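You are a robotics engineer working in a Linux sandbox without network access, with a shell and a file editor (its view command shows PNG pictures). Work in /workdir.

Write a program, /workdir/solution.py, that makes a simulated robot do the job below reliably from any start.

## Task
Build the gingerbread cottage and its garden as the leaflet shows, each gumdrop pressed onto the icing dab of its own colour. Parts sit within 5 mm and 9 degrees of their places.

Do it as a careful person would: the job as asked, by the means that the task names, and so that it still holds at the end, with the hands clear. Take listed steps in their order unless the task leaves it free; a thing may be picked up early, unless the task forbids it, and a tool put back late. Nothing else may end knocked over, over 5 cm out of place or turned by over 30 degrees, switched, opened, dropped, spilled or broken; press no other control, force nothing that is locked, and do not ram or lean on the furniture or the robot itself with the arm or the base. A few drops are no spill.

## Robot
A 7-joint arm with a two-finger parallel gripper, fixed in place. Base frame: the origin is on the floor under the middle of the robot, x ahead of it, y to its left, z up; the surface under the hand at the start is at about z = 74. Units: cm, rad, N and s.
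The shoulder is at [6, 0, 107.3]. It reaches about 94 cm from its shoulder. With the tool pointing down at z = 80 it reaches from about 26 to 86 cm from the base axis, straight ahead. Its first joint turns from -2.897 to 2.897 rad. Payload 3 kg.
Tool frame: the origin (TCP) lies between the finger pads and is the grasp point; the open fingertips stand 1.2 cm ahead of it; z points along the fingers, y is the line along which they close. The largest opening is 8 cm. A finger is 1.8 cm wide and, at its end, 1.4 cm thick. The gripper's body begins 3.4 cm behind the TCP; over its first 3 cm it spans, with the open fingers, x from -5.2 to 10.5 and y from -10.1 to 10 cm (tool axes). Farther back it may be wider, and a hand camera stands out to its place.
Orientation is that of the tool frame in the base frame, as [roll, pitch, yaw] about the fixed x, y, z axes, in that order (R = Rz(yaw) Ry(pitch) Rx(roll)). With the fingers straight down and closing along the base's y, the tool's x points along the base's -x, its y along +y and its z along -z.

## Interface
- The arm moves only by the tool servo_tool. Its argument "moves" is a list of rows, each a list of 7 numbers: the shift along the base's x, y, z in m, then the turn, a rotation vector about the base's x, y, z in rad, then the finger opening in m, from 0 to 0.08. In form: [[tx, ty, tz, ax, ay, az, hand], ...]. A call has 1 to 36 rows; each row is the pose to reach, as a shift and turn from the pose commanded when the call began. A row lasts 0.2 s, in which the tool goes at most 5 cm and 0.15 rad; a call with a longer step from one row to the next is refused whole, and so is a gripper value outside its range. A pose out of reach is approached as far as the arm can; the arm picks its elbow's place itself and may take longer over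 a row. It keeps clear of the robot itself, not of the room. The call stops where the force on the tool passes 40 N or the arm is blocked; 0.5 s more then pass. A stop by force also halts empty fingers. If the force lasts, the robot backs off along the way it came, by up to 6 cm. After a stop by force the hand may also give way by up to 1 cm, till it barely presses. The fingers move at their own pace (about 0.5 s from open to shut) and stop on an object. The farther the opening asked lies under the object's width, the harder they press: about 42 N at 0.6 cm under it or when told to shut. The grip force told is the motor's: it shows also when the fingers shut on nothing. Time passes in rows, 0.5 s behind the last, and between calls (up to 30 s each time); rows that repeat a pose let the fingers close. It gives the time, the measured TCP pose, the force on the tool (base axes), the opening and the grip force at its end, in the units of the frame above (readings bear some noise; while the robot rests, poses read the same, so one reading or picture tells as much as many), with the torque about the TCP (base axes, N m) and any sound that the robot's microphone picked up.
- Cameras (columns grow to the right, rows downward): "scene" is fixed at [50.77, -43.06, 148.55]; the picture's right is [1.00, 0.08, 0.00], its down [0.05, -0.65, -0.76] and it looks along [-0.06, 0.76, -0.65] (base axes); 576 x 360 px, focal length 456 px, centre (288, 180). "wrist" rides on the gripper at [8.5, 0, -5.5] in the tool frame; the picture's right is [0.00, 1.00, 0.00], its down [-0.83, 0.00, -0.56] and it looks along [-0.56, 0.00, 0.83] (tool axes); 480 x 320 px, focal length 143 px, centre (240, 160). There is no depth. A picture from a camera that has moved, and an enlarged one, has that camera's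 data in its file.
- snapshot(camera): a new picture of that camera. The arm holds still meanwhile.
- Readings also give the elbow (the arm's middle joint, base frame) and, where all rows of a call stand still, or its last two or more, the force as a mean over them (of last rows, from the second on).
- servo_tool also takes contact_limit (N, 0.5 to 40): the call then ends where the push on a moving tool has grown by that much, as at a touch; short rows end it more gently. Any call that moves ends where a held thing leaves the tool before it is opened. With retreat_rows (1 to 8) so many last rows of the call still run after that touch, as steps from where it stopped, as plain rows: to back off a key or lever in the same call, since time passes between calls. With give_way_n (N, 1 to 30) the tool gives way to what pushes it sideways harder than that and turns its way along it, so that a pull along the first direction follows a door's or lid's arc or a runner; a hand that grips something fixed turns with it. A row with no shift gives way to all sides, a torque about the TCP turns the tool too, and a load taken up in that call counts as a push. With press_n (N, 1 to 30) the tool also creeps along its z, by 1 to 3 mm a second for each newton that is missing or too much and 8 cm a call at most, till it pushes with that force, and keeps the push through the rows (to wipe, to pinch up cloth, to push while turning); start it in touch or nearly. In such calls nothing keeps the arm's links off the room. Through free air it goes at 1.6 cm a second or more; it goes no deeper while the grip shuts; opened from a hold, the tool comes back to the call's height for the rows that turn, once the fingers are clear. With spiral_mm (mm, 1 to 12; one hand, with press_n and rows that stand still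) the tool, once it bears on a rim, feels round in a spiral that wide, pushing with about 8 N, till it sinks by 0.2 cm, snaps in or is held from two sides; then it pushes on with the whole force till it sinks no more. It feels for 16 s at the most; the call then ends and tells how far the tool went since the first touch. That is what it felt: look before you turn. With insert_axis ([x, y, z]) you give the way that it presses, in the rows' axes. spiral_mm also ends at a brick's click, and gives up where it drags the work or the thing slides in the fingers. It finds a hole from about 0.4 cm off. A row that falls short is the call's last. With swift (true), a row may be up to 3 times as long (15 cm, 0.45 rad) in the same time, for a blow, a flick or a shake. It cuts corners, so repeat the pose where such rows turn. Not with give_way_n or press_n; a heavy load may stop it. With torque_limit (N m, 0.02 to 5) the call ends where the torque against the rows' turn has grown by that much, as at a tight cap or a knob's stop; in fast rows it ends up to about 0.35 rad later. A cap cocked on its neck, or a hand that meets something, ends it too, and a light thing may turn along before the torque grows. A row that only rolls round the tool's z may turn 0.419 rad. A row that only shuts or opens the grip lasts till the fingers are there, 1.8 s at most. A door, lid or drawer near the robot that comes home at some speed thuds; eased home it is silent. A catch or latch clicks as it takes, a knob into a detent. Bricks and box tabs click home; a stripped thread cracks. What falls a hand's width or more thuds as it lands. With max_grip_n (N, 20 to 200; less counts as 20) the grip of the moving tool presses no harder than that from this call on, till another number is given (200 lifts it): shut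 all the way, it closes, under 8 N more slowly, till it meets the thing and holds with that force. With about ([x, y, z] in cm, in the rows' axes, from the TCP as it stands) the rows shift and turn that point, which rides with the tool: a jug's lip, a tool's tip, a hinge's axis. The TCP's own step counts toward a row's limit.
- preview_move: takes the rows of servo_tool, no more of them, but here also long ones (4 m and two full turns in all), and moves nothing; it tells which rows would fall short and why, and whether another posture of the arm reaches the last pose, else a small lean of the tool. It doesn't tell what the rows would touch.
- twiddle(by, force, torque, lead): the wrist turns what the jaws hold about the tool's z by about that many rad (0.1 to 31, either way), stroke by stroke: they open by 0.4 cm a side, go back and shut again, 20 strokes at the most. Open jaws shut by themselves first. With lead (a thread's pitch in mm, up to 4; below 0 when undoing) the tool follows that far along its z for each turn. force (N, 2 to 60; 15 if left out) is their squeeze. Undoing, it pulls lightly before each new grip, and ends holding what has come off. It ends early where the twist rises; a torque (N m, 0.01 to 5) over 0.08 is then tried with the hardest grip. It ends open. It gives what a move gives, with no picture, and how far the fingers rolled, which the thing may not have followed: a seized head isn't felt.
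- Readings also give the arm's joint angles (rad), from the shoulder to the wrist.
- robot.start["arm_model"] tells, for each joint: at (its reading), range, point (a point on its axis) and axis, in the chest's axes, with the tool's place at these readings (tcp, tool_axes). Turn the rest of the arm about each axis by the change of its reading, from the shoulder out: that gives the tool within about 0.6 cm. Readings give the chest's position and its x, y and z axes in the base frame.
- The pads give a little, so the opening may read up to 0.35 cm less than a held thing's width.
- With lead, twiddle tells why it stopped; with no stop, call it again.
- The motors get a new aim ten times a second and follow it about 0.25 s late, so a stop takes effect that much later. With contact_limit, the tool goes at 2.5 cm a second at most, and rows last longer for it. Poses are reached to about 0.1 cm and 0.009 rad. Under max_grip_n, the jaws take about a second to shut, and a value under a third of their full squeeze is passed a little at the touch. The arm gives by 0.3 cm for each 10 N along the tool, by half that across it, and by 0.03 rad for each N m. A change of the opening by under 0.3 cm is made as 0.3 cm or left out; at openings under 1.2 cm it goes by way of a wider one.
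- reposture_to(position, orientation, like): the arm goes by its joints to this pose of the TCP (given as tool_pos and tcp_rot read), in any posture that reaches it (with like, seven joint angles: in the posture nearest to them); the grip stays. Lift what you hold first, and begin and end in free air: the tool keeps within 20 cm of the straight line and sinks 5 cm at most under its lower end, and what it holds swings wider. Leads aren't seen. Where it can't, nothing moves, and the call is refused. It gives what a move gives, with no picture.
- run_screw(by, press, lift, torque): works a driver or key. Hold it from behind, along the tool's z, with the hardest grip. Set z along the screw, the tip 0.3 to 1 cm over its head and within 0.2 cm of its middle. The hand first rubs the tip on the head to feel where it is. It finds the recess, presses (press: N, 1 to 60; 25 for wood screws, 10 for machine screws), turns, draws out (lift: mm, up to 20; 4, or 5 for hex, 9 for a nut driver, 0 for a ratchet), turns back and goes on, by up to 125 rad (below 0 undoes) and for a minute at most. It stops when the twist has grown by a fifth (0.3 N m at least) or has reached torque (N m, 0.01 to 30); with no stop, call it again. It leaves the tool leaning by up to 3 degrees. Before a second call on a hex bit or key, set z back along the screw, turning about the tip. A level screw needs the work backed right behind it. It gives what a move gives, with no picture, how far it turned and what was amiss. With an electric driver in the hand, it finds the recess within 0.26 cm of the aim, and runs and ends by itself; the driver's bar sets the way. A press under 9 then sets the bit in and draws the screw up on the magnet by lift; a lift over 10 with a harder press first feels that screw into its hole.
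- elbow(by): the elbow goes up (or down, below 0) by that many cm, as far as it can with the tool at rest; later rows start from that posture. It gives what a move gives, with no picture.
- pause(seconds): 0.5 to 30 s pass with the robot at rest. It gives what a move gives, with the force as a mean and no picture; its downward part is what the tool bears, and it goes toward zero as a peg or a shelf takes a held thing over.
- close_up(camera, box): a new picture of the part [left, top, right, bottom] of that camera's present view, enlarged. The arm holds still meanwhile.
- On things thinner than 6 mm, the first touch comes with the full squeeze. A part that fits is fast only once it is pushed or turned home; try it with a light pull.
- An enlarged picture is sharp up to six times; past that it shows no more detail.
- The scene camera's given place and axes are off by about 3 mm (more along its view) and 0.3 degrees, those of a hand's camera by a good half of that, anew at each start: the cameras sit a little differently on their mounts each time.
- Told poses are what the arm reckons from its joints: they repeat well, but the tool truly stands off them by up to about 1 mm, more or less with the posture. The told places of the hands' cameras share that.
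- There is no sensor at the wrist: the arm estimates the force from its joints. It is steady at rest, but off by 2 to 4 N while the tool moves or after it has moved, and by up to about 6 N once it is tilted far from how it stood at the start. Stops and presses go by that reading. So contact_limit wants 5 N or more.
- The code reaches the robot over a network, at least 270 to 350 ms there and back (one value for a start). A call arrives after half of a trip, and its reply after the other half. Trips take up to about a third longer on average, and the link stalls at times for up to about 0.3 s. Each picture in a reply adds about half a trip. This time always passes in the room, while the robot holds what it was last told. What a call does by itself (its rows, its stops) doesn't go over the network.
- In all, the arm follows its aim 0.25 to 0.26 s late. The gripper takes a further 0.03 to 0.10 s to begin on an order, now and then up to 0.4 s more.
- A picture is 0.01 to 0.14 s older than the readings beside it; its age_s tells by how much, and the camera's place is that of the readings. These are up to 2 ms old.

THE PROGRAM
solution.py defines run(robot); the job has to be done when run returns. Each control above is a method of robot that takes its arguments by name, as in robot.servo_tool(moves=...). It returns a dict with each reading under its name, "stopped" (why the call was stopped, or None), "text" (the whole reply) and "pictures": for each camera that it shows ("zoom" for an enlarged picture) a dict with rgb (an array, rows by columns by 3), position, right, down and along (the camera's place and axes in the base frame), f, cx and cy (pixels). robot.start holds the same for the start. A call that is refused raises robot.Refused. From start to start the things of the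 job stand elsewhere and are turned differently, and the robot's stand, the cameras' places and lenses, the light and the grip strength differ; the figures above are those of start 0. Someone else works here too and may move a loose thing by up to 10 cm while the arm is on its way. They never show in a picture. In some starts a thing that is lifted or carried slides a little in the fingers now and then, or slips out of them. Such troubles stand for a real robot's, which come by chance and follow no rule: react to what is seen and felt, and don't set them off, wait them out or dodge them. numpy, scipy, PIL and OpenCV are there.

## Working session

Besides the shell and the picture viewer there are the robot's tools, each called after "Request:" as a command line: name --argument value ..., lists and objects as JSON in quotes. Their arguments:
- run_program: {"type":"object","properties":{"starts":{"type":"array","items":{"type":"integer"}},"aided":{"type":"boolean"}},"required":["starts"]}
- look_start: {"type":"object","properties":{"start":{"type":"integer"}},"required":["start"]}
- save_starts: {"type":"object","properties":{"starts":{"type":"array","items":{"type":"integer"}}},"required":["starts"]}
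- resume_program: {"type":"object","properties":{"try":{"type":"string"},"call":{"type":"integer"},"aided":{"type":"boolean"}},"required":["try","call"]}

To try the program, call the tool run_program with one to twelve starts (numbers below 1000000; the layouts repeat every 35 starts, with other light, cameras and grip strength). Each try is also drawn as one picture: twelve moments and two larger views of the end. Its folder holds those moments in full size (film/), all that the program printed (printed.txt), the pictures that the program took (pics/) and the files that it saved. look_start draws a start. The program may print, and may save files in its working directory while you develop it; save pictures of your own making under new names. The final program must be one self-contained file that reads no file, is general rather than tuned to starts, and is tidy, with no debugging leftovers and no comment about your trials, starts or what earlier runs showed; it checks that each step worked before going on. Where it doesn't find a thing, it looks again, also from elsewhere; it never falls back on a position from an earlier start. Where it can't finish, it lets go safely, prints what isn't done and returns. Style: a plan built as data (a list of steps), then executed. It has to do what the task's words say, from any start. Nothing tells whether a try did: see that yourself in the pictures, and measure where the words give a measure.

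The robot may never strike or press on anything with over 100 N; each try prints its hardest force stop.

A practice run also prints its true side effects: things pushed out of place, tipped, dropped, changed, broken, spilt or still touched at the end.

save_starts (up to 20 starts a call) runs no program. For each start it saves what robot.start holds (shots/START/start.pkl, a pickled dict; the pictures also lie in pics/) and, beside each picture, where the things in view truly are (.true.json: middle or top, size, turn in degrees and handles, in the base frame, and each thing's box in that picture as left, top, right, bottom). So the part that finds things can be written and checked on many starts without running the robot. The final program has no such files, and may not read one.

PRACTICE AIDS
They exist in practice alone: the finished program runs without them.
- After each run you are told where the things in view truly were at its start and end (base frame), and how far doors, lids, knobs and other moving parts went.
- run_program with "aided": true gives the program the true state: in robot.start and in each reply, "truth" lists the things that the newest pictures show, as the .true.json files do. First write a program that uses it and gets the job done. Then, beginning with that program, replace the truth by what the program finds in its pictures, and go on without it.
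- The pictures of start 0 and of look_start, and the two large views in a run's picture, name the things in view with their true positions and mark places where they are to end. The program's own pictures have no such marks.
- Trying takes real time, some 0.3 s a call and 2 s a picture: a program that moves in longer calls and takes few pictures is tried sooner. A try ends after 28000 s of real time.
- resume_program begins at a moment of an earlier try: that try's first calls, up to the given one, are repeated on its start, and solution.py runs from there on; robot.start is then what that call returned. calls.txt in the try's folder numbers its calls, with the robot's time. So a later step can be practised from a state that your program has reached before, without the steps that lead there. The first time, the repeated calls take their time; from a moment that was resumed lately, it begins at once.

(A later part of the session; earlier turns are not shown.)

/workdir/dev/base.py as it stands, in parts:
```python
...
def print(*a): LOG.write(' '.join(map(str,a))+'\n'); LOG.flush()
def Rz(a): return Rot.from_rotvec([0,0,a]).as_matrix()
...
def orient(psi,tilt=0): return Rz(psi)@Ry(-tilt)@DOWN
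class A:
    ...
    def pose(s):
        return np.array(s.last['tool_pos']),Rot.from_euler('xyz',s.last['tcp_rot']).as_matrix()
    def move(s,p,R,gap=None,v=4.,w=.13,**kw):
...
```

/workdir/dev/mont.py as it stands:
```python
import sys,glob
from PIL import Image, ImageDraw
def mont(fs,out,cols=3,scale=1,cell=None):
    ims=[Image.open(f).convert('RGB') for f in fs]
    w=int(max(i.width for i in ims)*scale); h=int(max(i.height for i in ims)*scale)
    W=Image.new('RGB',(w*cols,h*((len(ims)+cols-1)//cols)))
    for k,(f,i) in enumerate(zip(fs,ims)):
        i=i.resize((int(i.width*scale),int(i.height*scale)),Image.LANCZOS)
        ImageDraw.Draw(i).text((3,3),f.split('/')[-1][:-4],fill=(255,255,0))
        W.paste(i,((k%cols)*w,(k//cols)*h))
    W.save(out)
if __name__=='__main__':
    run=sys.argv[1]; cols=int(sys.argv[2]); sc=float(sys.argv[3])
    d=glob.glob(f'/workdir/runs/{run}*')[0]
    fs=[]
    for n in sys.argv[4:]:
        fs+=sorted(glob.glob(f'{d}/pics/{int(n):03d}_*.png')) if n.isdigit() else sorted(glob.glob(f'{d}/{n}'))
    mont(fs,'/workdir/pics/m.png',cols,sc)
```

```bash
cd /workdir; cat runs/009_start20/log.txt | cut -c1-300
```

```text
air
1.6>1.58/0.0/1.1s 0.7>0.76/0.1/1.3s 0.7>0.76/0.0/1.1s 0.7>0.76/0.1/1.0s
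1.6>1.57/0.1/1.1s 0.6>0.52/0.2/1.3s 0.6>0.52/0.0/1.1s 0.6>0.52/0.1/1.0s
1.6>1.64/0.1/1.3s 0.55>0.45/0.0/1.3s 0.55>0.45/0.1/1.0s 0.55>0.45/0.1/1.1s
1.6>1.55/0.2/1.3s 0.55>0.50/0.0/1.3s 0.55>0.50/0.1/1.1s 0.55>0.50/0.1/1.1s
1.6>1.60/0.0/1.3s 0.5>0.41/0.2/1.3s 0.5>0.41/0.1/1.1s 0.5>0.41/0.2/1.1s
1.6>1.62/0.2/1.1s 0.5>0.43/0.1/1.3s 0.5>0.43/0.0/1.1s 0.5>0.43/0.0/1.0s
1.6>1.64/0.0/1.1s 0.45>0.47/0.0/1.1s 0.45>0.47/0.1/1.1s 0.45>0.47/0.2/1.0s
1.6>1.57/0.1/1.4s 0.4>0.32/0.1/1.3s 0.4>0.32/0.0/1.1s 0.4>0.32/0.1/1.1s
1.6>1.64/0.2/1.0s 0.3>0.25/0.2/1.3s 0.3>0.25/0.0/1.2s 0.3>0.25/0.0/1.0s
1.6>1.57/0.1/1.1s 0.2>0.11/0.1/1.2s 0.2>0.11/0.0/1.1s 0.2>0.11/0.1/1.1s
small steps 1.6>1.60/0.0/1.3s 1.5>1.60/0.0/1.2s 1.4>1.31/0.2/1.6s 1.3>1.31/0.0/1.0s 1.0>1.01/0.0/1.6s 0.9>1.01/0.0/1.1s 0.8>0.83/0.0/1.6s 0.7>0.83/0.1/1.1s 0.65>0.83/0.1/1.1s 0.6>0.65/0.1/1.6s 0.55>0.65/0.0/1.1s 0.5>0.65/0.1/1.0s 0.45>0.47/0.0/1.8s
move 14 err [ 0.02 -0.12 -0.02] [ 0.0074 -0.0027  0.0036] None [1.3, 0.4, 0.2] 7.99 0.2 t 66.8 2.2
move 4 err [-0.    0.    0.02] [-0.0052  0.001  -0.0014] None [1.2, 0.3, 0.6] 7.99 0.0 t 68.5 1.03
move 1 err [-0.02  0.09 -0.03] [-0.0054  0.003  -0.0004] None [1.1, -0.8, 0.1] 7.99 0.0 t 71.1 1.28
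5.0>7.45/38.1/1.9s
8.0>7.99/0.1/1.3s 7.45>7.51/4.1/1.1s 7.45>7.45/37.2/1.1s 7.45>7.45/36.8/0.9s 7.45>7.45/37.5/1.1s
8.0>7.99/0.0/1.2s 7.45>7.51/3.7/1.2s 7.45>7.45/37.2/1.0s 7.45>7.45/37.7/0.9s 7.45>7.45/37.2/1.2s
8.0>7.99/0.1/1.2s 7.42>7.49/18.9/1.3s 7.42>7.49/18.6/1.1s 7.42>7.49/18.3/1.0s 7.42>7.49/19.1/1.1s
8.0>7.99/0.1/1.3s 7.42>7.49/18.6/1.1s 7.42>7.49/18.9/1.1s 7.42>7.49/18.6/1.1s 7.42>7.49/19.2/1.1s
8.0>7.99/0.0/1.1s 7.39>7.49/18.6/1.1s 7.39>7.49/18.5/1.1s 7.39>7.49/17.8/1.1s 7.39>7.49/18.4/1.0s
8.0>7.99/0.1/1.2s 7.39>7.49/18.4/1.5s 7.39>7.49/18.5/1.1s 7.39>7.49/18.6/1.1s 7.39>7.49/18.7/1.0s
8.0>7.99/0.1/1.4s 7.36>7.49/19.2/1.2s 7.36>7.49/19.0/1.1s 7.36>7.49/18.9/1.1s 7.36>7.49/18.9/1.2s
8.0>7.99/0.1/1.4s 7.36>7.49/19.1/1.4s 7.36>7.49/18.4/1.1s 7.36>7.49/19.3/1.1s 7.36>7.49/18.5/1.0s
8.0>7.99/0.0/1.6s 7.33>7.49/19.1/1.7s 7.33>7.49/19.1/1.1s 7.33>7.49/19.0/1.1s 7.33>7.49/19.5/1.0s
8.0>7.99/0.1/1.3s 7.33>7.49/18.9/1.5s 7.33>7.49/19.1/1.1s 7.33>7.49/19.3/1.1s 7.33>7.49/18.5/1.1s
8.0>7.99/0.0/1.3s 7.3>7.49/18.7/1.4s 7.3>7.49/18.5/1.1s 7.3>7.49/18.8/1.1s 7.3>7.49/19.8/1.1s
8.0>7.99/0.0/1.3s 7.3>7.49/19.2/1.3s 7.3>7.49/19.5/1.1s 7.3>7.49/19.8/1.1s 7.3>7.49/19.7/1.1s
8.0>7.99/0.0/1.3s 7.25>7.49/19.8/1.2s 7.25>7.49/19.2/1.1s 7.25>7.49/20.0/1.1s 7.25>7.49/20.4/1.1s
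8.0>7.99/0.0/1.1s 7.25>7.49/20.2/1.2s 7.25>7.49/20.1/1.1s 7.25>7.49/20.3/1.1s 7.25>7.49/20.5/1.2s
8.0>7.99/0.0/1.3s 7.2>7.49/19.4/1.4s 7.2>7.49/20.3/1.1s 7.2>7.49/19.8/1.1s 7.2>7.49/19.6/1.1s
8.0>7.99/0.0/1.2s 7.2>7.49/19.4/1.5s 7.2>7.49/19.7/1.1s 7.2>7.49/19.6/1.1s 7.2>7.49/19.8/1.1s
8.0>7.99/0.0/1.3s 7.15>7.49/20.1/1.1s 7.15>7.49/19.7/1.1s 7.15>7.49/19.5/1.1s 7.15>7.49/19.8/1.2s
8.0>7.99/0.1/1.2s 7.15>7.49/19.4/1.1s 7.15>7.49/19.5/1.0s 7.15>7.49/19.9/1.1s 7.15>7.49/20.0/1.1s
8.0>7.99/0.1/1.2s 7.05>7.49/22.8/1.9s 7.05>7.49/23.0/1.1s 7.05>7.49/23.3/1.1s 7.05>7.49/22.7/1.1s
8.0>7.99/0.1/1.5s 7.05>7.49/22.3/1.8s 7.05>7.49/22.9/1.1s 7.05>7.49/23.0/1.1s 7.05>7.49/22.6/1.1s
8.0>7.99/0.0/1.1s 6.95>7.47/31.7/1.2s 6.95>7.47/31.6/1.1s 6.95>7.47/31.3/1.2s 6.95>7.47/31.7/1.1s
8.0>7.99/0.0/1.2s 6.95>7.47/32.1/1.7s 6.95>7.47/31.8/1.2s 6.95>7.47/32.0/1.1s 6.95>7.47/31.7/1.0s
```

```bash
cd /workdir; cat > dev/r2.py <<'E'
def run(robot):
    a=A(robot)
    T=robot.start['truth']
    def get(n,i=0): return sorted([t for t in T if n in t['name']],key=lambda t:abs(t['centre'][1]))[i]
    def G(gs,dz=0,**kw):
        t0=a.last['clock']; a.gap=gs[-1]
        r=a.last=robot.servo_tool(moves=[[0,0,dz/100,0,0,0,g/100] for g in gs],**kw)
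        return '%s>%.2f/%.1f/%.1fs%s'%(gs[-1],r['finger_gap'],r['finger_force'],r['clock']-t0,'!' if 'heard' in r['text'] else '')
    def at(t,z,yaw,gap):
        R=orient(np.radians(yaw)); g=np.array(t['centre']); g[2]=z
        p=a.pose()[0]; a.move([p[0],p[1],92],a.pose()[1])
        a.move([g[0],g[1],92],R,gap=gap); a.move(g+[0,0,2.5],R); a.move(g,R,contact_limit=8)
    for t,z,dy,w,op in ((get('fence',0),77.6,90,6.0,7.2),(get('roof',0),75.9,-60-0,1.6,3.),(get('wafer'),75.35,-160-110,1.4,2.6),(get('yellow'),75.35,-91,2.0,3.4)):
        yaw=t['yaw']+dy
        if 'roof' in t['name']: yaw=t['yaw']; z=76.0
        if 'wafer' in t['name']: yaw=t['yaw']-90
        at(t,z,yaw,op); print(t['name'])
        for d in (.2,.2,.3,.4,.45,.5,.55,.6,.7):
            g=round(w-d,2)
            s=G([g])+' '+G([g],.02)+' '+G([g],-.02); print(s,G([op]))
            if '!' in s: break
    for n in ('doorway','window'):
        t=get(n); at(t,84,t['yaw'],1.6); print(n,G([0]),G([2.5]))
    t=get('pointed'); at(t,82.4,t['yaw'],1.6); print(G([0]),G([1.6]))
    for g in (.6,.55,.52,.5,.48,.45,.4,.35,.3,.2):
        for k in range(4):
            print(G([g]),G([g],.02),G([g],-.02),G([1.6]))
E
cat dev/base.py dev/r2.py > solution.py
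```

```text
(no output)
```

Request:
run_program --starts '[20]' --aided true

```text
start 20: the program ran to its end; ended at 360 s after 266 calls; force stops 1, the hardest at 1467 N; side effects: gb gable0 broken; gb roof0 broken; gb fence0 broken; gb gable1 broken; gb tree1 broken; gb ridge broken; picture: runs/010_start20/film.png
truly, at the start (base frame, cm): iced cake board middle [51.3, 7.1, 75.1], turned 6.0 degrees; gingerbread side wall middle [61.2, 31.5, 78.2], turned -16.0 degrees; doorway gable middle [63.2, 38.8, 79.7], turned -16.0 degrees; gingerbread roof panel middle [43.2, 33.9, 75.0], turned 60.0 degrees; gingerbread fence middle [61.3, -15.8, 76.9], turned 7.0 degrees; gingerbread side wall middle [60.2, 27.9, 78.2], turned -16.0 degrees; window gable middle [62.2, 35.2, 79.7], turned -16.0 degrees; gingerbread roof panel middle [44.4, 53.5, 75.0], turned -65.0 degrees; gingerbread fence middle [61.7, -19.4, 76.9], turned 7.0 degrees; forked tree half middle [62.9, -30.1, 78.8], turned 7.0 degrees; pointed tree half middle [62.5, -26.6, 79.1], turned 7.0 degrees; red gingerbread door middle [62.1, -23.0, 77.3], turned 7.0 degrees; wafer roll middle [39.0, -15.4, 74.7], turned 160.0 degrees; red gumdrop middle [52.7, -14.1, 75.2], turned -43.0 degrees; yellow gumdrop middle [41.8, -32.2, 75.0], turned 91.0 degrees; green gumdrop middle [53.5, -21.5, 75.5], turned 174.0 degrees
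truly, at the end (base frame, cm): iced cake board middle [51.3, 7.1, 75.1], turned 6.0 degrees; gingerbread side wall middle [61.2, 31.5, 78.2], turned -16.0 degrees; doorway gable middle [63.4, 39.3, 79.7], turned -16.0 degrees; gingerbread roof panel middle [-1130.6, -1424.5, -5999.0], turned 60.0 degrees; gingerbread fence middle [-1230.6, -1424.5, -5997.9], turned 7.0 degrees; gingerbread side wall middle [60.2, 27.9, 78.2], turned -16.0 degrees; window gable middle [62.2, 35.2, 79.7], turned -16.0 degrees; gingerbread roof panel middle [44.4, 53.5, 75.0], turned -65.0 degrees; gingerbread fence middle [61.7, -19.4, 76.9], turned 7.0 degrees; forked tree half middle [62.9, -30.1, 78.8], turned 7.0 degrees; pointed tree half middle [62.6, -26.6, 79.1], turned 7.0 degrees; red gingerbread door middle [62.1, -23.0, 77.3], turned 7.0 degrees; red gumdrop middle [52.7, -14.1, 75.2], turned -43.0 degrees; yellow gumdrop middle [41.8, -32.2, 75.0], turned 91.0 degrees; green gumdrop middle [53.5, -21.5, 75.5], turned 174.0 degrees; narrow slotted block middle [62.1, -23.0, 75.0], turned -83.0 degrees
```

```bash
cd /workdir; cat runs/010_start20/log.txt | grep -v '^move.*None' | sed -E 's/\/[0-9.]+s//g' | cut -c1-200
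```

```text
gingerbread fence
5.8>5.80/0.1! 5.8>5.80/0.1 5.8>5.80/0.1 7.2>7.20/0.0
gingerbread roof panel
1.4>1.66/16.0 1.4>1.66/15.8 1.4>1.66/16.4 3.0>2.95/0.0
1.4>1.66/15.1 1.4>1.66/15.6 1.4>1.66/15.4 3.0>2.95/0.1
1.3>1.64/22.8 1.3>1.64/22.4 1.3>1.64/22.4 3.0>3.04/0.1
1.2>0.88/0.0! 1.2>1.19/0.1 1.2>1.19/0.2 3.0>2.99/0.1
   EXTRA ['stops so far: 1, the hardest at 1467 N']
   EXTRA ['stops so far: 1, the hardest at 1467 N']
   EXTRA ['stops so far: 1, the hardest at 1467 N']
   EXTRA ['stops so far: 1, the hardest at 1467 N']
wafer roll
1.2>1.33/6.3 1.2>1.33/6.1 1.2>1.33/6.2 2.6>2.65/0.1
1.2>1.33/10.8 1.2>1.33/10.8 1.2>1.33/10.6 2.6>2.63/0.0
1.1>1.31/11.6 1.1>1.31/11.4 1.1>1.31/11.5 2.6>2.63/0.0
1.0>0.72/0.1! 1.0>1.03/0.1 1.0>1.03/0.1 2.6>2.63/0.0
   EXTRA ['stops so far: 1, the hardest at 1467 N']
   EXTRA ['stops so far: 1, the hardest at 1467 N']
   EXTRA ['stops so far: 1, the hardest at 1467 N']
   EXTRA ['stops so far: 1, the hardest at 1467 N']
yellow gumdrop
1.8>1.98/10.6 1.8>1.98/11.0 1.8>1.98/10.3 3.4>3.38/0.0
1.8>1.98/11.4 1.8>1.98/10.6 1.8>1.98/11.0 3.4>3.38/0.0
1.7>1.96/18.2 1.7>1.96/18.6 1.7>1.96/18.1 3.4>3.37/0.2
1.6>1.94/22.5 1.6>1.94/22.1 1.6>1.94/21.6 3.4>3.46/0.0
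1.55>1.94/25.8 1.55>1.94/25.3 1.55>1.94/25.3 3.4>3.44/0.1
1.5>1.94/23.2 1.5>1.94/23.7 1.5>1.94/23.5 3.4>3.44/0.1
1.45>1.93/32.6 1.45>1.93/32.4 1.45>1.93/33.0 3.4>3.44/0.0
1.4>1.93/37.8 1.4>1.93/37.8 1.4>1.93/37.6 3.4>3.42/0.1
1.3>1.93/38.2 1.3>1.93/38.0 1.3>1.93/37.8 3.4>3.42/0.0
   EXTRA ['stops so far: 1, the hardest at 1467 N']
   EXTRA ['stops so far: 1, the hardest at 1467 N']
   EXTRA ['stops so far: 1, the hardest at 1467 N']
   EXTRA ['stops so far: 1, the hardest at 1467 N']
doorway 0>0.56/37.8! 2.5>2.47/0.1
   EXTRA ['stops so far: 1, the hardest at 1467 N']
   EXTRA ['stops so far: 1, the hardest at 1467 N']
   EXTRA ['stops so far: 1, the hardest at 1467 N']
   EXTRA ['stops so far: 1, the hardest at 1467 N']
window 0>0.59/37.6! 2.5>2.50/0.0
   EXTRA ['stops so far: 1, the hardest at 1467 N']
   EXTRA ['stops so far: 1, the hardest at 1467 N']
   EXTRA ['stops so far: 1, the hardest at 1467 N']
   EXTRA ['stops so far: 1, the hardest at 1467 N']
0>0.59/38.0! 1.6>1.60/0.2
0.6>0.59/0.2 0.6>0.59/0.5 0.6>0.59/0.2 1.6>1.60/0.1
0.6>0.59/0.1 0.6>0.59/0.1 0.6>0.59/0.2 1.6>1.60/0.0
0.6>0.59/0.1 0.6>0.59/0.1 0.6>0.59/0.1 1.6>1.60/0.0
0.6>0.59/0.2 0.6>0.59/0.0 0.6>0.59/0.2 1.6>1.60/0.1
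0.55>0.59/37.8 0.55>0.59/37.1 0.55>0.59/37.6 1.6>1.60/0.1
0.55>0.59/0.5 0.55>0.59/0.0 0.55>0.59/0.0 1.6>1.60/0.1
0.55>0.59/37.5 0.55>0.59/38.2 0.55>0.59/37.4 1.6>1.60/0.1
0.55>0.59/0.3 0.55>0.59/0.3 0.55>0.59/0.4 1.6>1.60/0.0
0.52>0.59/4.1 0.52>0.59/3.5 0.52>0.59/3.7 1.6>1.60/0.1
0.52>0.59/3.8 0.52>0.59/4.0 0.52>0.59/4.1 1.6>1.60/0.0
0.52>0.59/3.9 0.52>0.59/3.8 0.52>0.59/3.5 1.6>1.60/0.0
0.52>0.59/38.3 0.52>0.59/3.6 0.52>0.59/4.1 1.6>1.60/0.0
0.5>0.59/7.4 0.5>0.59/7.7 0.5>0.59/7.6 1.6>1.60/0.0
0.5>0.59/7.2 0.5>0.59/7.6 0.5>0.59/7.6 1.6>1.60/0.1
0.5>0.59/7.6 0.5>0.59/8.2 0.5>0.59/7.3 1.6>1.60/0.1
0.5>0.59/8.3 0.5>0.59/7.9 0.5>0.59/7.5 1.6>1.60/0.0
0.48>0.59/7.7 0.48>0.59/7.4 0.48>0.59/7.5 1.6>1.60/0.0
0.48>0.59/7.4 0.48>0.59/7.4 0.48>0.59/7.2 1.6>1.60/0.0
0.48>0.59/7.4 0.48>0.59/8.4 0.48>0.59/8.0 1.6>1.60/0.1
0.48>0.59/7.4 0.48>0.59/7.7 0.48>0.59/7.3 1.6>1.60/0.1
0.45>0.59/8.1 0.45>0.59/7.6 0.45>0.59/7.4 1.6>1.60/0.2
0.45>0.59/7.6 0.45>0.59/6.9 0.45>0.59/7.6 1.6>1.60/0.1
0.45>0.59/7.6 0.45>0.59/8.0 0.45>0.59/7.7 1.6>1.60/0.0
0.45>0.59/7.3 0.45>0.59/7.5 0.45>0.59/7.3 1.6>1.60/0.1
0.4>0.59/11.6 0.4>0.59/11.5 0.4>0.59/11.4 1.6>1.60/0.1
0.4>0.59/11.5 0.4>0.59/11.7 0.4>0.59/11.5 1.6>1.60/0.1
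0.4>0.59/11.4 0.4>0.59/11.9 0.4>0.59/11.8 1.6>1.60/0.0
0.4>0.59/11.1 0.4>0.59/11.7 0.4>0.59/11.6 1.6>1.60/0.1
0.35>0.59/15.3 0.35>0.59/15.1 0.35>0.59/15.0 1.6>1.60/0.0
0.35>0.59/15.6 0.35>0.59/15.6 0.35>0.59/15.5 1.6>1.60/0.0
0.35>0.59/14.9 0.35>0.59/15.5 0.35>0.59/15.5 1.6>1.60/0.1
0.35>0.59/15.3 0.35>0.59/15.9 0.35>0.59/15.1 1.6>1.60/0.1
0.3>0.59/18.8 0.3>0.59/19.2 0.3>0.59/18.6 1.6>1.60/0.0
0.3>0.59/18.9 0.3>0.59/18.2 0.3>0.59/19.0 1.6>1.60/0.1
0.3>0.59/19.1 0.3>0.59/18.7 0.3>0.59/19.4 1.6>1.60/0.1
0.3>0.59/19.2 0.3>0.59/19.4 0.3>0.59/18.4 1.6>1.60/0.1
0.2>0.59/22.2 0.2>0.59/23.2 0.2>0.59/23.5 1.6>1.60/0.1
0.2>0.59/22.9 0.2>0.59/22.6 0.2>0.59/22.8 1.6>1.60/0.0
0.2>0.59/22.6 0.2>0.59/22.6 0.2>0.59/22.7 1.6>1.60/0.1
0.2>0.59/22.9 0.2>0.59/22.0 0.2>0.59/23.2 1.6>1.60/0.0
```

```bash
cd /workdir; cat > dev/r2.py <<'E'
def run(robot):
    a=A(robot)
    S=robot.start['pictures']['scene']
    T=robot.start['truth']
    rng=np.random.default_rng(1)
    def get(n,i=0): return sorted([t for t in T if n in t['name']],key=lambda t:abs(t['centre'][1]))[i]
    def sz(P,rad):
        q=np.array([S['right'],S['down'],S['along']])@(np.array(P)-S['position']); u=S['cx']+S['f']*q[0]/q[2]; v=S['cy']+S['f']*q[1]/q[2]; h=S['f']*rad/q[2]
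        return robot.close_up(camera='scene',box=[max(0,u-1.6*h),max(0,v-h),min(576,u+1.6*h),min(360,v+h)])
    log=[]
    show=abs(get('board')['yaw']-6)<1
    for t,dz,last in ((get('doorway'),.6,.42),(get('window'),.6,.35),(get('side wall',0),.2,.42),(get('side wall',1),.0,.3),(get('forked'),.4,.42),(get('pointed'),1.0,.42),(get('fence',0),.2,.3)):
        print(t['name'])
        R=orient(np.radians(t['yaw'])); g=np.array(t['centre']); g[2]=t['foot_top_z'][1]-dz
        a.move([g[0],g[1],92],R,gap=1.6)
        a.move(g+[0,0,2],R)
        a.move(g,R,contact_limit=8)
        if show and last==.42 and 'pointed' not in t['name']:
            a.move(g,R,gap=.42); pg=a.pose()
            a.move(g+[0,0,3],R,v=1)
            a.move([g[0],g[1],100],R)
            P=np.array([58,-5,108.]); y=np.array(S['position'])-P; y/=np.linalg.norm(y)
            z=np.array([.3,-1,0.]); z-=y*(z@y); z/=np.linalg.norm(z)
            a.move([55,15 if g[1]>0 else -5,108],orient(0))
            Rs=np.stack([np.cross(y,z),y,z],1)
            a.move(P,Rs)
            sz(P+z*t['size'][2]/2.4,max(4.5,t["size"][2]*.6,t["size"][0]*.6))
            log.append((t['name'],t,pg,a.pose()))
            if 'fork' in t['name']:
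                sz(P-z*4,11); a.move(P,Rs@Rz(1.57)); sz(P-z*4,13); a.move(P,Rs)
            a.move([55,0,108],orient(0))
            a.move([g[0],g[1],98],R)
            a.move(pg[0]+[0,0,3],R); a.move(pg[0]+[0,0,3],R)
            a.move(pg[0],R,contact_limit=6)
            a.move(a.pose()[0],R,gap=1.6)
        else:
          for gap in (.42,.42,.42,.42,.42,last):
            print('G',gap)
            h=g+R@[0,rng.uniform(-.12,.12),0]
            a.move(h,R,gap=rng.uniform(1.4,2.0))
            r=a.move(h,R,gap=gap)
            if 'heard' in r['text']: break
            r=a.move(g+[0,0,.6],R)
            r=a.move(g+[0,0,.05],R,contact_limit=6)
            if 'heard' in r['text']: break
        a.move(a.pose()[0],R,gap=1.6)
        a.move([g[0],g[1],92],R)
    pickle.dump(log,open('log.pkl','wb'))
E
cat dev/base.py dev/r2.py > solution.py
```

```text
(no output)
```

Request:
run_program --starts '[20,26,27]' --aided true

```text
start 20: the program ran to its end; ended at 213 s after 123 calls; force stops 0; side effects: gb wall0 broken; gb gable0 broken; gb fence0 broken; gb wall1 broken; gb gable1 broken; gb tree0 broken; picture: runs/011_start20/film.png
truly, at the start (base frame, cm): iced cake board middle [51.3, 7.1, 75.1], turned 6.0 degrees; gingerbread side wall middle [61.2, 31.5, 78.2], turned -16.0 degrees; doorway gable middle [63.2, 38.8, 79.7], turned -16.0 degrees; gingerbread roof panel middle [43.2, 33.9, 75.0], turned 60.0 degrees; gingerbread fence middle [61.3, -15.8, 76.9], turned 7.0 degrees; gingerbread side wall middle [60.2, 27.9, 78.2], turned -16.0 degrees; window gable middle [62.2, 35.2, 79.7], turned -16.0 degrees; gingerbread roof panel middle [44.4, 53.5, 75.0], turned -65.0 degrees; gingerbread fence middle [61.7, -19.4,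 76.9], turned 7.0 degrees; forked tree half middle [62.9, -30.1, 78.8], turned 7.0 degrees; pointed tree half middle [62.5, -26.6, 79.1], turned 7.0 degrees; red gingerbread door middle [62.1, -23.0, 77.3], turned 7.0 degrees; wafer roll middle [39.0, -15.4, 74.7], turned 160.0 degrees; red gumdrop middle [52.7, -14.1, 75.2], turned -43.0 degrees; yellow gumdrop middle [41.8, -32.2, 75.0], turned 91.0 degrees; green gumdrop middle [53.5, -21.5, 75.5], turned 174.0 degrees
truly, at the end (base frame, cm): iced cake board middle [51.3, 7.1, 75.1], turned 6.0 degrees; gingerbread side wall middle [61.2, 31.5, 78.2], turned -16.0 degrees; doorway gable middle [-1030.6, -1424.6, -5995.1], turned -14.0 degrees; gingerbread roof panel middle [43.2, 33.9, 75.0], turned 60.0 degrees; gingerbread fence middle [61.3, -15.8, 76.9], turned 7.0 degrees; gingerbread side wall middle [-1330.6, -1424.5, -5996.6], turned -17.0 degrees; window gable middle [-1430.6, -1424.4, -5995.1], turned -17.0 degrees; gingerbread roof panel middle [44.4, 53.5, 75.0], turned -65.0 degrees; gingerbread fence middle [61.7, -19.3, 76.9], turned 7.0 degrees; forked tree half middle [63.0, -30.5, 78.8], turned 7.0 degrees; pointed tree half middle [62.5, -26.5, 79.1], turned 7.0 degrees; red gingerbread door middle [62.1, -22.9, 77.3], turned 7.0 degrees; red gumdrop middle [52.7, -14.1, 75.2], turned -43.0 degrees; yellow gumdrop middle [41.8, -32.2, 75.0], turned 91.0 degrees; green gumdrop middle [53.5, -21.5, 75.5], turned 174.0 degrees; purple gumdrop middle [77.9, -29.0, 75.0], turned -34.0 degrees

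start 26: the program ran to its end; ended at 184 s after 135 calls; force stops 0; side effects: gb wall0 broken; gb gable0 broken; gb gable1 broken; gb tree1 broken; picture: runs/011_start26/film.png
truly, at the start (base frame, cm): iced cake board middle [46.8, 31.6, 75.1], turned 46.0 degrees; gingerbread side wall middle [33.9, 53.1, 78.2], turned 54.0 degrees; doorway gable middle [27.7, 57.5, 79.7], turned 54.0 degrees; gingerbread roof panel middle [20.4, 40.4, 75.0], turned 82.0 degrees; gingerbread fence middle [64.0, 24.8, 76.9], turned 46.0 degrees; gingerbread side wall middle [37.0, 50.9, 78.2], turned 54.0 degrees; window gable middle [30.8, 55.3, 79.7], turned 54.0 degrees; gingerbread roof panel middle [19.3, 66.7, 75.0], turned 9.0 degrees; gingerbread fence middle [66.6, 22.3, 76.9], turned 46.0 degrees; forked tree half middle [74.4, 14.8, 78.8], turned 46.0 degrees; pointed tree half middle [71.8, 17.3, 79.1], turned 46.0 degrees; red gingerbread door middle [69.2, 19.8, 77.3], turned 46.0 degrees; wafer roll middle [52.8, 2.3, 74.7], turned 110.0 degrees; red gumdrop middle [63.8, 12.9, 75.5], turned 71.0 degrees; yellow gumdrop middle [59.7, 15.9, 75.5], turned 91.0 degrees; green gumdrop middle [78.9, 9.2, 75.0], turned 172.0 degrees
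truly, at the end (base frame, cm): iced cake board middle [46.8, 31.6, 75.1], turned 46.0 degrees; gingerbread side wall middle [360.6, -1675.8, -5996.6], turned 54.0 degrees; doorway gable middle [289.9, -1746.6, -5995.1], turned 54.0 degrees; gingerbread roof panel middle [20.4, 40.4, 75.0], turned 82.0 degrees; gingerbread fence middle [64.0, 24.9, 76.9], turned 46.0 degrees; gingerbread side wall middle [37.2, 51.2, 78.2], turned 54.0 degrees; window gable middle [7.5, -2029.7, -5995.1], turned 54.0 degrees; gingerbread roof panel middle [19.3, 66.7, 75.0], turned 9.0 degrees; gingerbread fence middle [66.6, 22.4, 76.9], turned 46.0 degrees; forked tree half middle [74.2, 14.7, 78.8], turned 46.0 degrees; pointed tree half middle [71.9, 17.3, 79.1], turned 46.0 degrees; red gingerbread door middle [69.2, 19.9, 77.3], turned 46.0 degrees; red gumdrop middle [63.8, 12.9, 75.5], turned 71.0 degrees; yellow gumdrop middle [59.7, 15.9, 75.5], turned 91.0 degrees; green gumdrop middle [78.9, 9.2, 75.0], turned 172.0 degrees; purple gumdrop middle [77.8, 28.3, 75.0], turned 60.0 degrees

start 27: the program ran to its end; ended at 232 s after 179 calls; force stops 0; side effects: gb wall0 broken; gb gable1 broken; gb fence1 broken; gb tree1 broken; picture: runs/011_start27/film.png
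truly, at the start (base frame, cm): iced cake board middle [45.8, 38.3, 75.1], turned -136.0 degrees; gingerbread side wall middle [31.0, 57.3, 78.2], turned 19.0 degrees; doorway gable middle [28.5, 64.5, 79.7], turned 19.0 degrees; gingerbread roof panel middle [20.5, 41.7, 75.0], turned 45.0 degrees; gingerbread fence middle [61.7, 31.1, 76.9], turned 42.0 degrees; gingerbread side wall middle [32.3, 53.7, 78.2], turned 19.0 degrees; window gable middle [29.8, 60.9, 79.7], turned 19.0 degrees; gingerbread roof panel middle [4.7, 50.5, 75.0], turned 55.0 degrees; gingerbread fence middle [64.1, 28.5, 76.9], turned 42.0 degrees; forked tree half middle [71.4, 20.4, 78.8], turned 42.0 degrees; pointed tree half middle [69.0, 23.1, 79.1], turned 42.0 degrees; red gingerbread door middle [66.5, 25.8, 77.3], turned 42.0 degrees; wafer roll middle [65.3, 9.0, 75.2], turned 135.0 degrees; red gumdrop middle [53.2, 9.8, 75.0], turned -15.0 degrees; yellow gumdrop middle [45.3, 8.4, 75.0], turned -62.0 degrees; green gumdrop middle [82.2, 15.9, 75.0], turned 156.0 degrees
truly, at the end (base frame, cm): iced cake board middle [45.8, 38.3, 75.1], turned -136.0 degrees; gingerbread side wall middle [360.6, -1675.8, -5996.6], turned 19.0 degrees; doorway gable middle [28.4, 64.4, 79.7], turned 19.0 degrees; gingerbread roof panel middle [20.5, 41.7, 75.0], turned 45.0 degrees; gingerbread fence middle [61.7, 31.2, 76.9], turned 42.0 degrees; gingerbread side wall middle [32.5, 53.8, 78.2], turned 19.0 degrees; window gable middle [7.0, -2029.4, -5995.1], turned 19.0 degrees; gingerbread roof panel middle [4.7, 50.5, 75.0], turned 55.0 degrees; gingerbread fence middle [64.2, 28.6, 76.9], turned 42.0 degrees; forked tree half middle [71.0, 20.1, 78.8], turned 42.0 degrees; pointed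 tree half middle [-275.8, -2312.2, -5995.7], turned 42.0 degrees; red gingerbread door middle [66.5, 25.8, 77.3], turned 42.0 degrees; wafer roll middle [65.3, 9.0, 75.2], turned 135.0 degrees; red gumdrop middle [53.2, 9.8, 75.0], turned -15.0 degrees; yellow gumdrop middle [45.3, 8.4, 75.0], turned -62.0 degrees; green gumdrop middle [82.2, 15.9, 75.0], turned 156.0 degrees
```

```bash
cd /workdir; for r in runs/01[123]*; do echo; echo $r; cat $r/log.txt | sed -E 's/move.*None \[([^]]*)\] ([0-9.]+) ([0-9.]+) t.*/\2\/\3/' | grep -vE '^(1\.|2\.)' | cut -c1-110| tr '\n' ' ' | sed -E 's/0\.5[89]\///g; s/(gingerbread|doorway|window|forked|pointed)/\n\1/g' | cut -c1-400; done; python3 dev/mont.py 011 3 1 'pics/*zoom.png'
```

```text
runs/011_start20

doorway gable 38.2    EXTRA ['heard: crash'] 37.7 38.2 37.7 37.6 37.6 38.4 38.3 37.5 37.1 
window gable G 0.42 0.61/19.6    EXTRA ['heard: crash'] 
gingerbread side wall 0.4/0.0    EXTRA ['heard: crash'] 0.4/0.0 0.4/0.0 0.4/0.1 0.4/0.0 0.4/0.1 0.4/0.0 0.4/0.0 0.4/0.2 0.4/0.0 
gingerbread side wall G 0.42 6.9 6.9 6.8 G 0.42 8.1 8.1 7.6 G 0.42 0.56/8.3 9.3 9.1 G 0.42 9.3 8.9 8.1 G 0.42 8.6 8.7 8.7 G 0.3 0.54/16.8    EXTRA ['heard: crash'] 
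forked tree half 8.3    EXTRA ['heard: crash'] 7.9 8.9 8.5 8.3 8.4 9.1 8.6 8.5 8.5 8.4 8.6 
pointed tree half G 0.42 11.4    EXTRA ['heard: crash'] 
gingerbread fence G 0.42 7.8 7.2 7.9 G 0.42 7.6 8.2 8.1 G 0.42 7.5 8.1 8.0 G 0.42 7.4 8.2 8.5 G 0.42 7.8 7.8 8.0 G 0.3 19.4    EXTRA ['heard: crash'] 

runs/011_start26

doorway gable G 0.42 0.65/16.5    EXTRA ['heard: crash'] 
window gable move 1 err [0.02 0.08 1.88] [0.0003 0.0005 0.0001] stopped in row 1: the force on the tool changed by as much     EXTRA ["stopped in row 1: the force on the tool changed by as much as was asked; the commanded pose now lie G 0.42 0.51/0.0    EXTRA ['heard: crash'] 
gingerbread side wall G 0.42 5.4 5.1 5.1 G 0.42 5.8 5.6 5.7 G 0.42 5.1 6.0 5.9 G 0.42 5.6 6.3 5.6 G 0.42 5.8 5.9 5.9 G 0.42 5.7 5.6 5.8 
gingerbread side wall G 0.42 6.0 5.1 5.4 G 0.42 5.6 5.3 5.4 G 0.42 6.5 6.0 6.3 G 0.42 6.0 5.6 5.2 G 0.42 6.0 6.2 6.2 G 0.3 move 1 err [0.02 0.01 0.02] [ 0.0007 -0.0025 -0.0039] stopped in row 1: the held thing left the tool; the comm    EXTRA ['heard: crash', 'stopped in row 1: the held thing left the tool; the commanded pose is now the measu 
forked tree half G 0.42 5.3 5.0 5.4 G 0.42 5.7 5.6 5.7 G 0.42 5.2 5.7 5.5 G 0.42 5.9 5.6 5.2 G 0.42 5.5 5.4 5.2 G 0.42 5.2 5.9 5.5 
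pointed tree half G 0.42 0.61/5.9 0.61/6.1 0.61/5.5 G 0.42 0.61/6.0 0.61/5.7 0.61/5.3 G 0.42 0.61/5.3 0.61/5.8 0.61/5.9 G 0.42 0.61/5.5 0.61/5.6 0.61/5.0 G 0.42 0.61/5.5 0.61/5.1 0.61/6.3 G 0.42 0.61/5.1 0.61/5.5 0.61/5.7 
gingerbread fence move 1 err [ 0.17 -0.01  1.18] [-0.0038 -0.0083 -0.0003] stopped in row 1: the force on the tool changed by as    EXTRA ["stopped in row 1: the force on the tool changed by as much as was asked; the commanded pose now lie G 0.42 0.61/5.2    EXTRA ['heard: crash'] 

runs/011_start27

doorway gable G 0.42 0.61/8.5 0.61/8.3 0.61/8.2 G 0.42 0.61/8.5 0.61/8.4 0.61/8.4 G 0.42 0.61/8.3 0.61/8.5 0.61/7.9 G 0.42 0.61/8.1 0.61/8.2 0.61/8.4 G 0.42 0.61/8.4 0.61/8.0 0.61/8.6 G 0.42 0.61/8.5 0.61/8.6 0.61/8.4 
window gable G 0.42 0.61/8.6 0.61/8.1 0.61/8.6 G 0.42 0.61/8.0 0.61/8.0 0.61/8.1 G 0.42 0.61/8.3 0.61/8.7 0.61/8.4 G 0.42 0.61/8.6 0.61/8.6 0.61/8.3 G 0.42 7.9 7.8 7.4 G 0.35 move 1 err [ 0.01 -0.01  0.  ] [-0.0069 -0.0002 -0.005 ] stopped in row 1: the held thing left the tool; the c    EXTRA ['heard: crash', 'stopped in row 1: the held thing left the tool; the commanded pose is now the measu 
gingerbread side wall G 0.42 7.8 7.7 7.2 G 0.42 8.9 9.1 9.2 G 0.42 9.5 9.1 9.4 G 0.42 9.2 9.8 9.6 G 0.42 9.3 9.2 9.2 G 0.42 9.6 9.1 9.5 
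gingerbread side wall G 0.42 9.4 9.0 8.8 G 0.42 0.56/9.9 0.56/9.2 0.56/10.1 G 0.42 10.6 9.7 move 1 err [-0.02 -0.02  0.  ] [ 0.0015  0.0005 -0.    ] stopped in row 1: the force on the tool changed by as    EXTRA ["stopped in row 1: the force on the tool changed by as much as was asked; the commanded pose now lie G 0.42 0.56/9.8 0.56/9.9 10.0 G 0.42 0.56/9.3 0.56/9.8 10.2 G 0.3 move 1 err [-0.02 -0
forked tree half G 0.42 7.5 7.9 8.0 G 0.42 9.2 9.3 8.9 G 0.42 9.4 9.1 8.6 G 0.42 8.9 9.2 8.9 G 0.42 8.6 9.5 8.7 G 0.42 8.8 8.9 9.5 
pointed tree half G 0.42 0.61/9.7 0.61/9.0 move 1 err [-0.02  0.02 -0.03] [-0.0075 -0.      0.0056] stopped in row 1: the force on the tool changed by as    EXTRA ["stopped in row 1: the force on the tool changed by as much as was asked; the commanded pose now lie G 0.42 21.9    EXTRA ['heard: crash'] 
gingerbread fence G 0.42 10.0 10.4 10.9 G 0.42 8.5 8.7 9.0 G 0.42 9.4 9.0 9.1 G 0.42 8.4 9.1 8.5 G 0.42 8.4 8.9 8.9 G 0.3 13.0    EXTRA ['heard: crash'] 
```

View /workdir/pics/m.png

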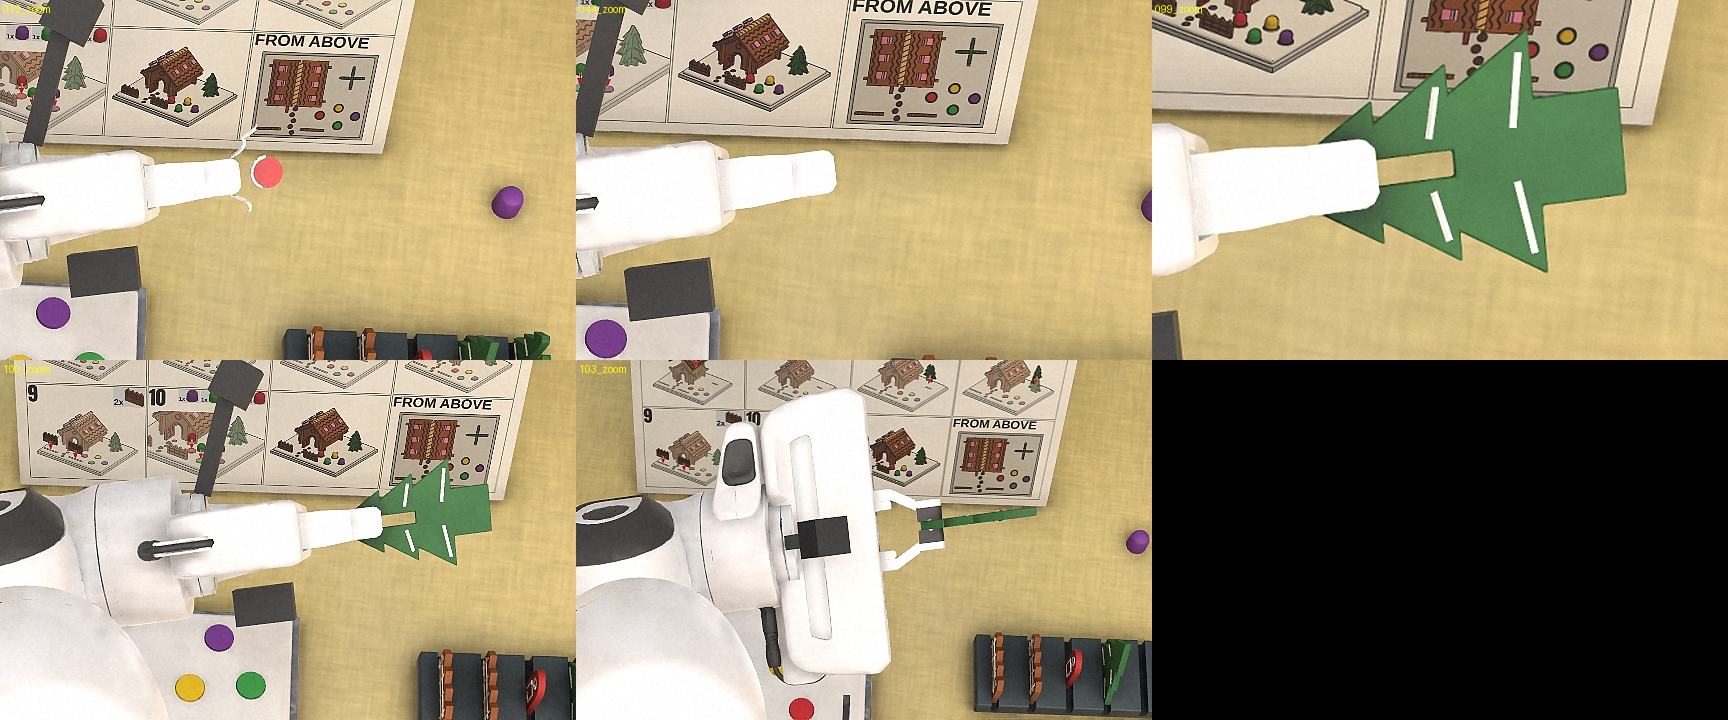

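```bash
cd /workdir; cat > dev/an.py <<'E'
import re,sys,glob
for r in sys.argv[1:]:
    L=open(r+'/log.txt').read().split('\n'); prev=None; name=''; out=[]
    for i,l in enumerate(L):
        m=re.match(r'move (\d+) err \[(.*?)\] \[(.*?)\] (.*) \[(.*?)\] ([\d.]+) ([\d.]+) t ([\d.]+)',l)
        if not m:
            if l and l[0] not in ' G': name=l[-6:]
            continue
        g,f,t=map(float,m.groups()[5:8])
        if prev and prev[0]>1.2 and g<1.0:
            out.append('%s %.2f>%.2f %.1fN %.1fs%s'%(name,prev[0],g,f,t-prev[1],' CRASH' if 'crash' in L[i+1] else '')); name=''
        prev=(g,t)
    print(r,' |'.join(out))
E
python3 dev/an.py runs/011* runs/008* runs/007*
```

```text
runs/011_start20  gable 1.58>0.59 38.2N 2.3s CRASH | gable 2.00>0.61 19.6N 1.6s CRASH |e wall 1.62>0.40 0.0N 1.6s CRASH |e wall 2.00>0.58 6.9N 1.7s | 1.67>0.58 8.1N 1.1s | 1.67>0.56 8.3N 1.1s | 1.37>0.58 9.3N 1.5s | 1.76>0.58 8.6N 1.6s | 1.87>0.54 16.8N 1.6s CRASH |e half 1.64>0.59 8.3N 1.8s CRASH |e half 1.58>0.59 11.4N 1.6s CRASH | fence 1.60>0.59 7.8N 1.6s | 1.58>0.59 7.6N 1.6s | 1.58>0.59 7.5N 1.6s | 2.00>0.59 7.4N 1.6s | 1.78>0.59 7.8N 1.6s | 1.58>0.58 19.4N 1.6s CRASH
runs/011_start26  gable 1.97>0.65 16.5N 1.5s CRASH | gable 1.94>0.51 0.0N 1.6s CRASH |e wall 1.60>0.58 5.4N 1.6s | 1.70>0.58 5.8N 1.6s | 1.39>0.58 5.1N 1.6s | 1.70>0.58 5.6N 1.6s | 1.90>0.58 5.8N 1.6s | 1.70>0.58 5.7N 1.6s |e wall 1.60>0.58 6.0N 1.1s | 1.60>0.58 5.6N 1.1s | 1.56>0.58 6.5N 1.1s | 1.97>0.58 6.0N 1.5s | 1.87>0.58 6.0N 1.1s | 1.56>0.20 0.1N 1.4s CRASH |e half 2.01>0.58 5.3N 1.7s | 1.50>0.58 5.7N 1.6s | 1.90>0.58 5.2N 1.1s | 2.01>0.58 5.9N 1.1s | 1.70>0.58 5.5N 1.2s | 1.39>0.58 5.2N 1.5s |e half 1.90>0.61 5.9N 1.1s | 1.60>0.61 6.0N 1.2s | 1.70>0.61 5.3N 1.2s | 1.80>0.61 5.5N 1.7s | 1.90>0.61 5.5N 1.1s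 | 1.90>0.61 5.1N 1.6s | fence 1.90>0.61 5.2N 1.5s CRASH
runs/011_start27  gable 2.00>0.61 8.5N 1.5s | 2.00>0.61 8.5N 1.5s | 1.70>0.61 8.3N 1.7s | 1.60>0.61 8.1N 1.1s | 1.41>0.61 8.4N 1.6s | 1.70>0.61 8.5N 1.6s | gable 1.90>0.61 8.6N 1.5s | 1.70>0.61 8.0N 1.1s | 1.60>0.61 8.3N 1.1s | 1.60>0.61 8.6N 1.6s | 1.60>0.58 7.9N 1.5s | 1.98>0.40 0.0N 1.3s CRASH |e wall 1.90>0.58 7.8N 1.6s | 1.58>0.58 8.9N 1.0s | 1.98>0.58 9.5N 1.6s | 1.47>0.58 9.2N 1.0s | 1.89>0.58 9.3N 1.5s | 1.98>0.58 9.6N 1.6s |e wall 1.58>0.58 9.4N 1.5s | 1.47>0.56 9.9N 1.1s | 1.86>0.58 10.6N 1.1s | 1.57>0.56 9.8N 1.5s | 1.66>0.56 9.3N 1.5s | 1.87>0.19 0.0N 1.4s CRASH |e half 1.90>0.59 7.5N 1.6s | 1.89>0.59 9.2N 1.6s | 1.89>0.59 9.4N 1.5s | 1.49>0.59 8.9N 1.5s | 1.89>0.59 8.6N 1.0s | 1.70>0.59 8.8N 1.5s |e half 1.30>0.61 9.7N 1.5s | 1.79>0.58 21.9N 1.6s CRASH | fence 1.57>0.58 10.0N 1.5s | 1.78>0.59 8.5N 1.1s | 1.98>0.59 9.4N 1.5s | 1.70>0.59 8.4N 1.6s | 1.70>0.59 8.4N 1.2s | 1.39>0.58 13.0N 1.6s CRASH
runs/008_start20 , 0.4] 1.58>0.59 1.8N 1.7s | 1.60>0.59 0.2N 1.6s | 0.35] 1.55>0.59 3.6N 1.2s | 1.60>0.59 0.1N 1.1s |, 0.2] 1.64>0.76 19.3N 1.8s CRASH |, 0.2] 1.57>0.56 34.0N 1.1s CRASH
runs/007_start20  [0.6] 1.58>0.59 1.6N 1.7s | [0.5] 1.60>0.59 7.6N 2.3s | [0.6] 1.60>0.61 0.3N 1.6s | [0.5] 1.60>0.58 5.9N 2.1s |[0.55] 1.58>0.59 1.6N 2.1s |[0.45] 1.58>0.59 8.7N 2.2s | 0.58] 1.24>0.86 0.1N 1.1s
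```

```bash
cd /workdir; cat > dev/r2.py <<'E'
def run(robot):
    a=A(robot)
    T=robot.start['truth']
    def get(n,i=0): return sorted([t for t in T if n in t['name']],key=lambda t:abs(t['centre'][1]))[i]
    def G(gs,dz=0,**kw):
        t0=a.last['clock']; a.gap=gs[-1]
        r=a.last=robot.servo_tool(moves=[[0,0,dz/100,0,0,0,g/100] for g in gs],**kw)
        return '%.2f/%.0f/%.1f%s'%(r['finger_gap'],r['finger_force'],r['clock']-t0,'!' if 'heard' in r['text'] else '')
    def P():
        r=a.last=robot.pause(seconds=.5); return '%.2f'%r['finger_gap']
    for s in (.8,.9,1.2,1.6,2,3,5,8):
        print('from',s,'pure ',*[G([s])+'>'+G([.45])+'>'+P()+' ' for k in range(4)])
        print('from',s,'shift',*[G([s],-.5)+'>'+G([.45],.5)+'>'+P()+' ' for k in range(4)])
    print('ramp',*[G([2.])+'>'+G([1.6,1.2,.8,.45])+'>'+P()+' ' for k in range(4)])
    print('ramp2',*[G([2.])+'>'+G([.8,.8,.8,.8,.45,.45])+'>'+P()+' ' for k in range(4)])
    print('maxg',*[G([1.2])+'>'+G([.45],max_grip_n=20)+'>'+P()+' ' for k in range(4)])
    print('maxg8',*[G([4])+'>'+G([.45],.1)+'>'+P()+'>'+G([.45],-.1)+' ' for k in range(4)])
E
cat dev/base.py dev/r2.py > solution.py
```

```text
(no output)
```

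Request:
run_program --starts '[20]' --aided true

```text
start 20: the program ran to its end; ended at 355 s after 244 calls; force stops 0; side effects: none; picture: runs/012_start20/film.png
truly, at the start (base frame, cm): iced cake board middle [51.3, 7.1, 75.1], turned 6.0 degrees; gingerbread side wall middle [61.2, 31.5, 78.2], turned -16.0 degrees; doorway gable middle [63.2, 38.8, 79.7], turned -16.0 degrees; gingerbread roof panel middle [43.2, 33.9, 75.0], turned 60.0 degrees; gingerbread fence middle [61.3, -15.8, 76.9], turned 7.0 degrees; gingerbread side wall middle [60.2, 27.9, 78.2], turned -16.0 degrees; window gable middle [62.2, 35.2, 79.7], turned -16.0 degrees; gingerbread roof panel middle [44.4, 53.5, 75.0], turned -65.0 degrees; gingerbread fence middle [61.7, -19.4, 76.9], turned 7.0 degrees; forked tree half middle [62.9, -30.1, 78.8], turned 7.0 degrees; pointed tree half middle [62.5, -26.6, 79.1], turned 7.0 degrees; red gingerbread door middle [62.1, -23.0, 77.3], turned 7.0 degrees; wafer roll middle [39.0, -15.4, 74.7], turned 160.0 degrees; red gumdrop middle [52.7, -14.1, 75.2], turned -43.0 degrees; yellow gumdrop middle [41.8, -32.2, 75.0], turned 91.0 degrees; green gumdrop middle [53.5, -21.5, 75.5], turned 174.0 degrees
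truly, at the end (base frame, cm): iced cake board middle [51.3, 7.1, 75.1], turned 6.0 degrees; gingerbread side wall middle [61.2, 31.5, 78.2], turned -16.0 degrees; doorway gable middle [63.2, 38.8, 79.7], turned -16.0 degrees; gingerbread roof panel middle [43.2, 33.9, 75.0], turned 60.0 degrees; gingerbread fence middle [61.3, -15.8, 76.9], turned 7.0 degrees; gingerbread side wall middle [60.2, 27.9, 78.2], turned -16.0 degrees; window gable middle [62.2, 35.2, 79.7], turned -16.0 degrees; gingerbread roof panel middle [44.4, 53.5, 75.0], turned -65.0 degrees; gingerbread fence middle [61.7, -19.4, 76.9], turned 7.0 degrees; forked tree half middle [62.9, -30.1, 78.8], turned 7.0 degrees; pointed tree half middle [62.5, -26.6, 79.1], turned 7.0 degrees; red gingerbread door middle [62.1, -23.0, 77.3], turned 7.0 degrees; wafer roll middle [39.0, -15.4, 74.7], turned 160.0 degrees; red gumdrop middle [52.7, -14.1, 75.2], turned -43.0 degrees; yellow gumdrop middle [41.8, -32.2, 75.0], turned 91.0 degrees; green gumdrop middle [53.5, -21.5, 75.5], turned 174.0 degrees
```

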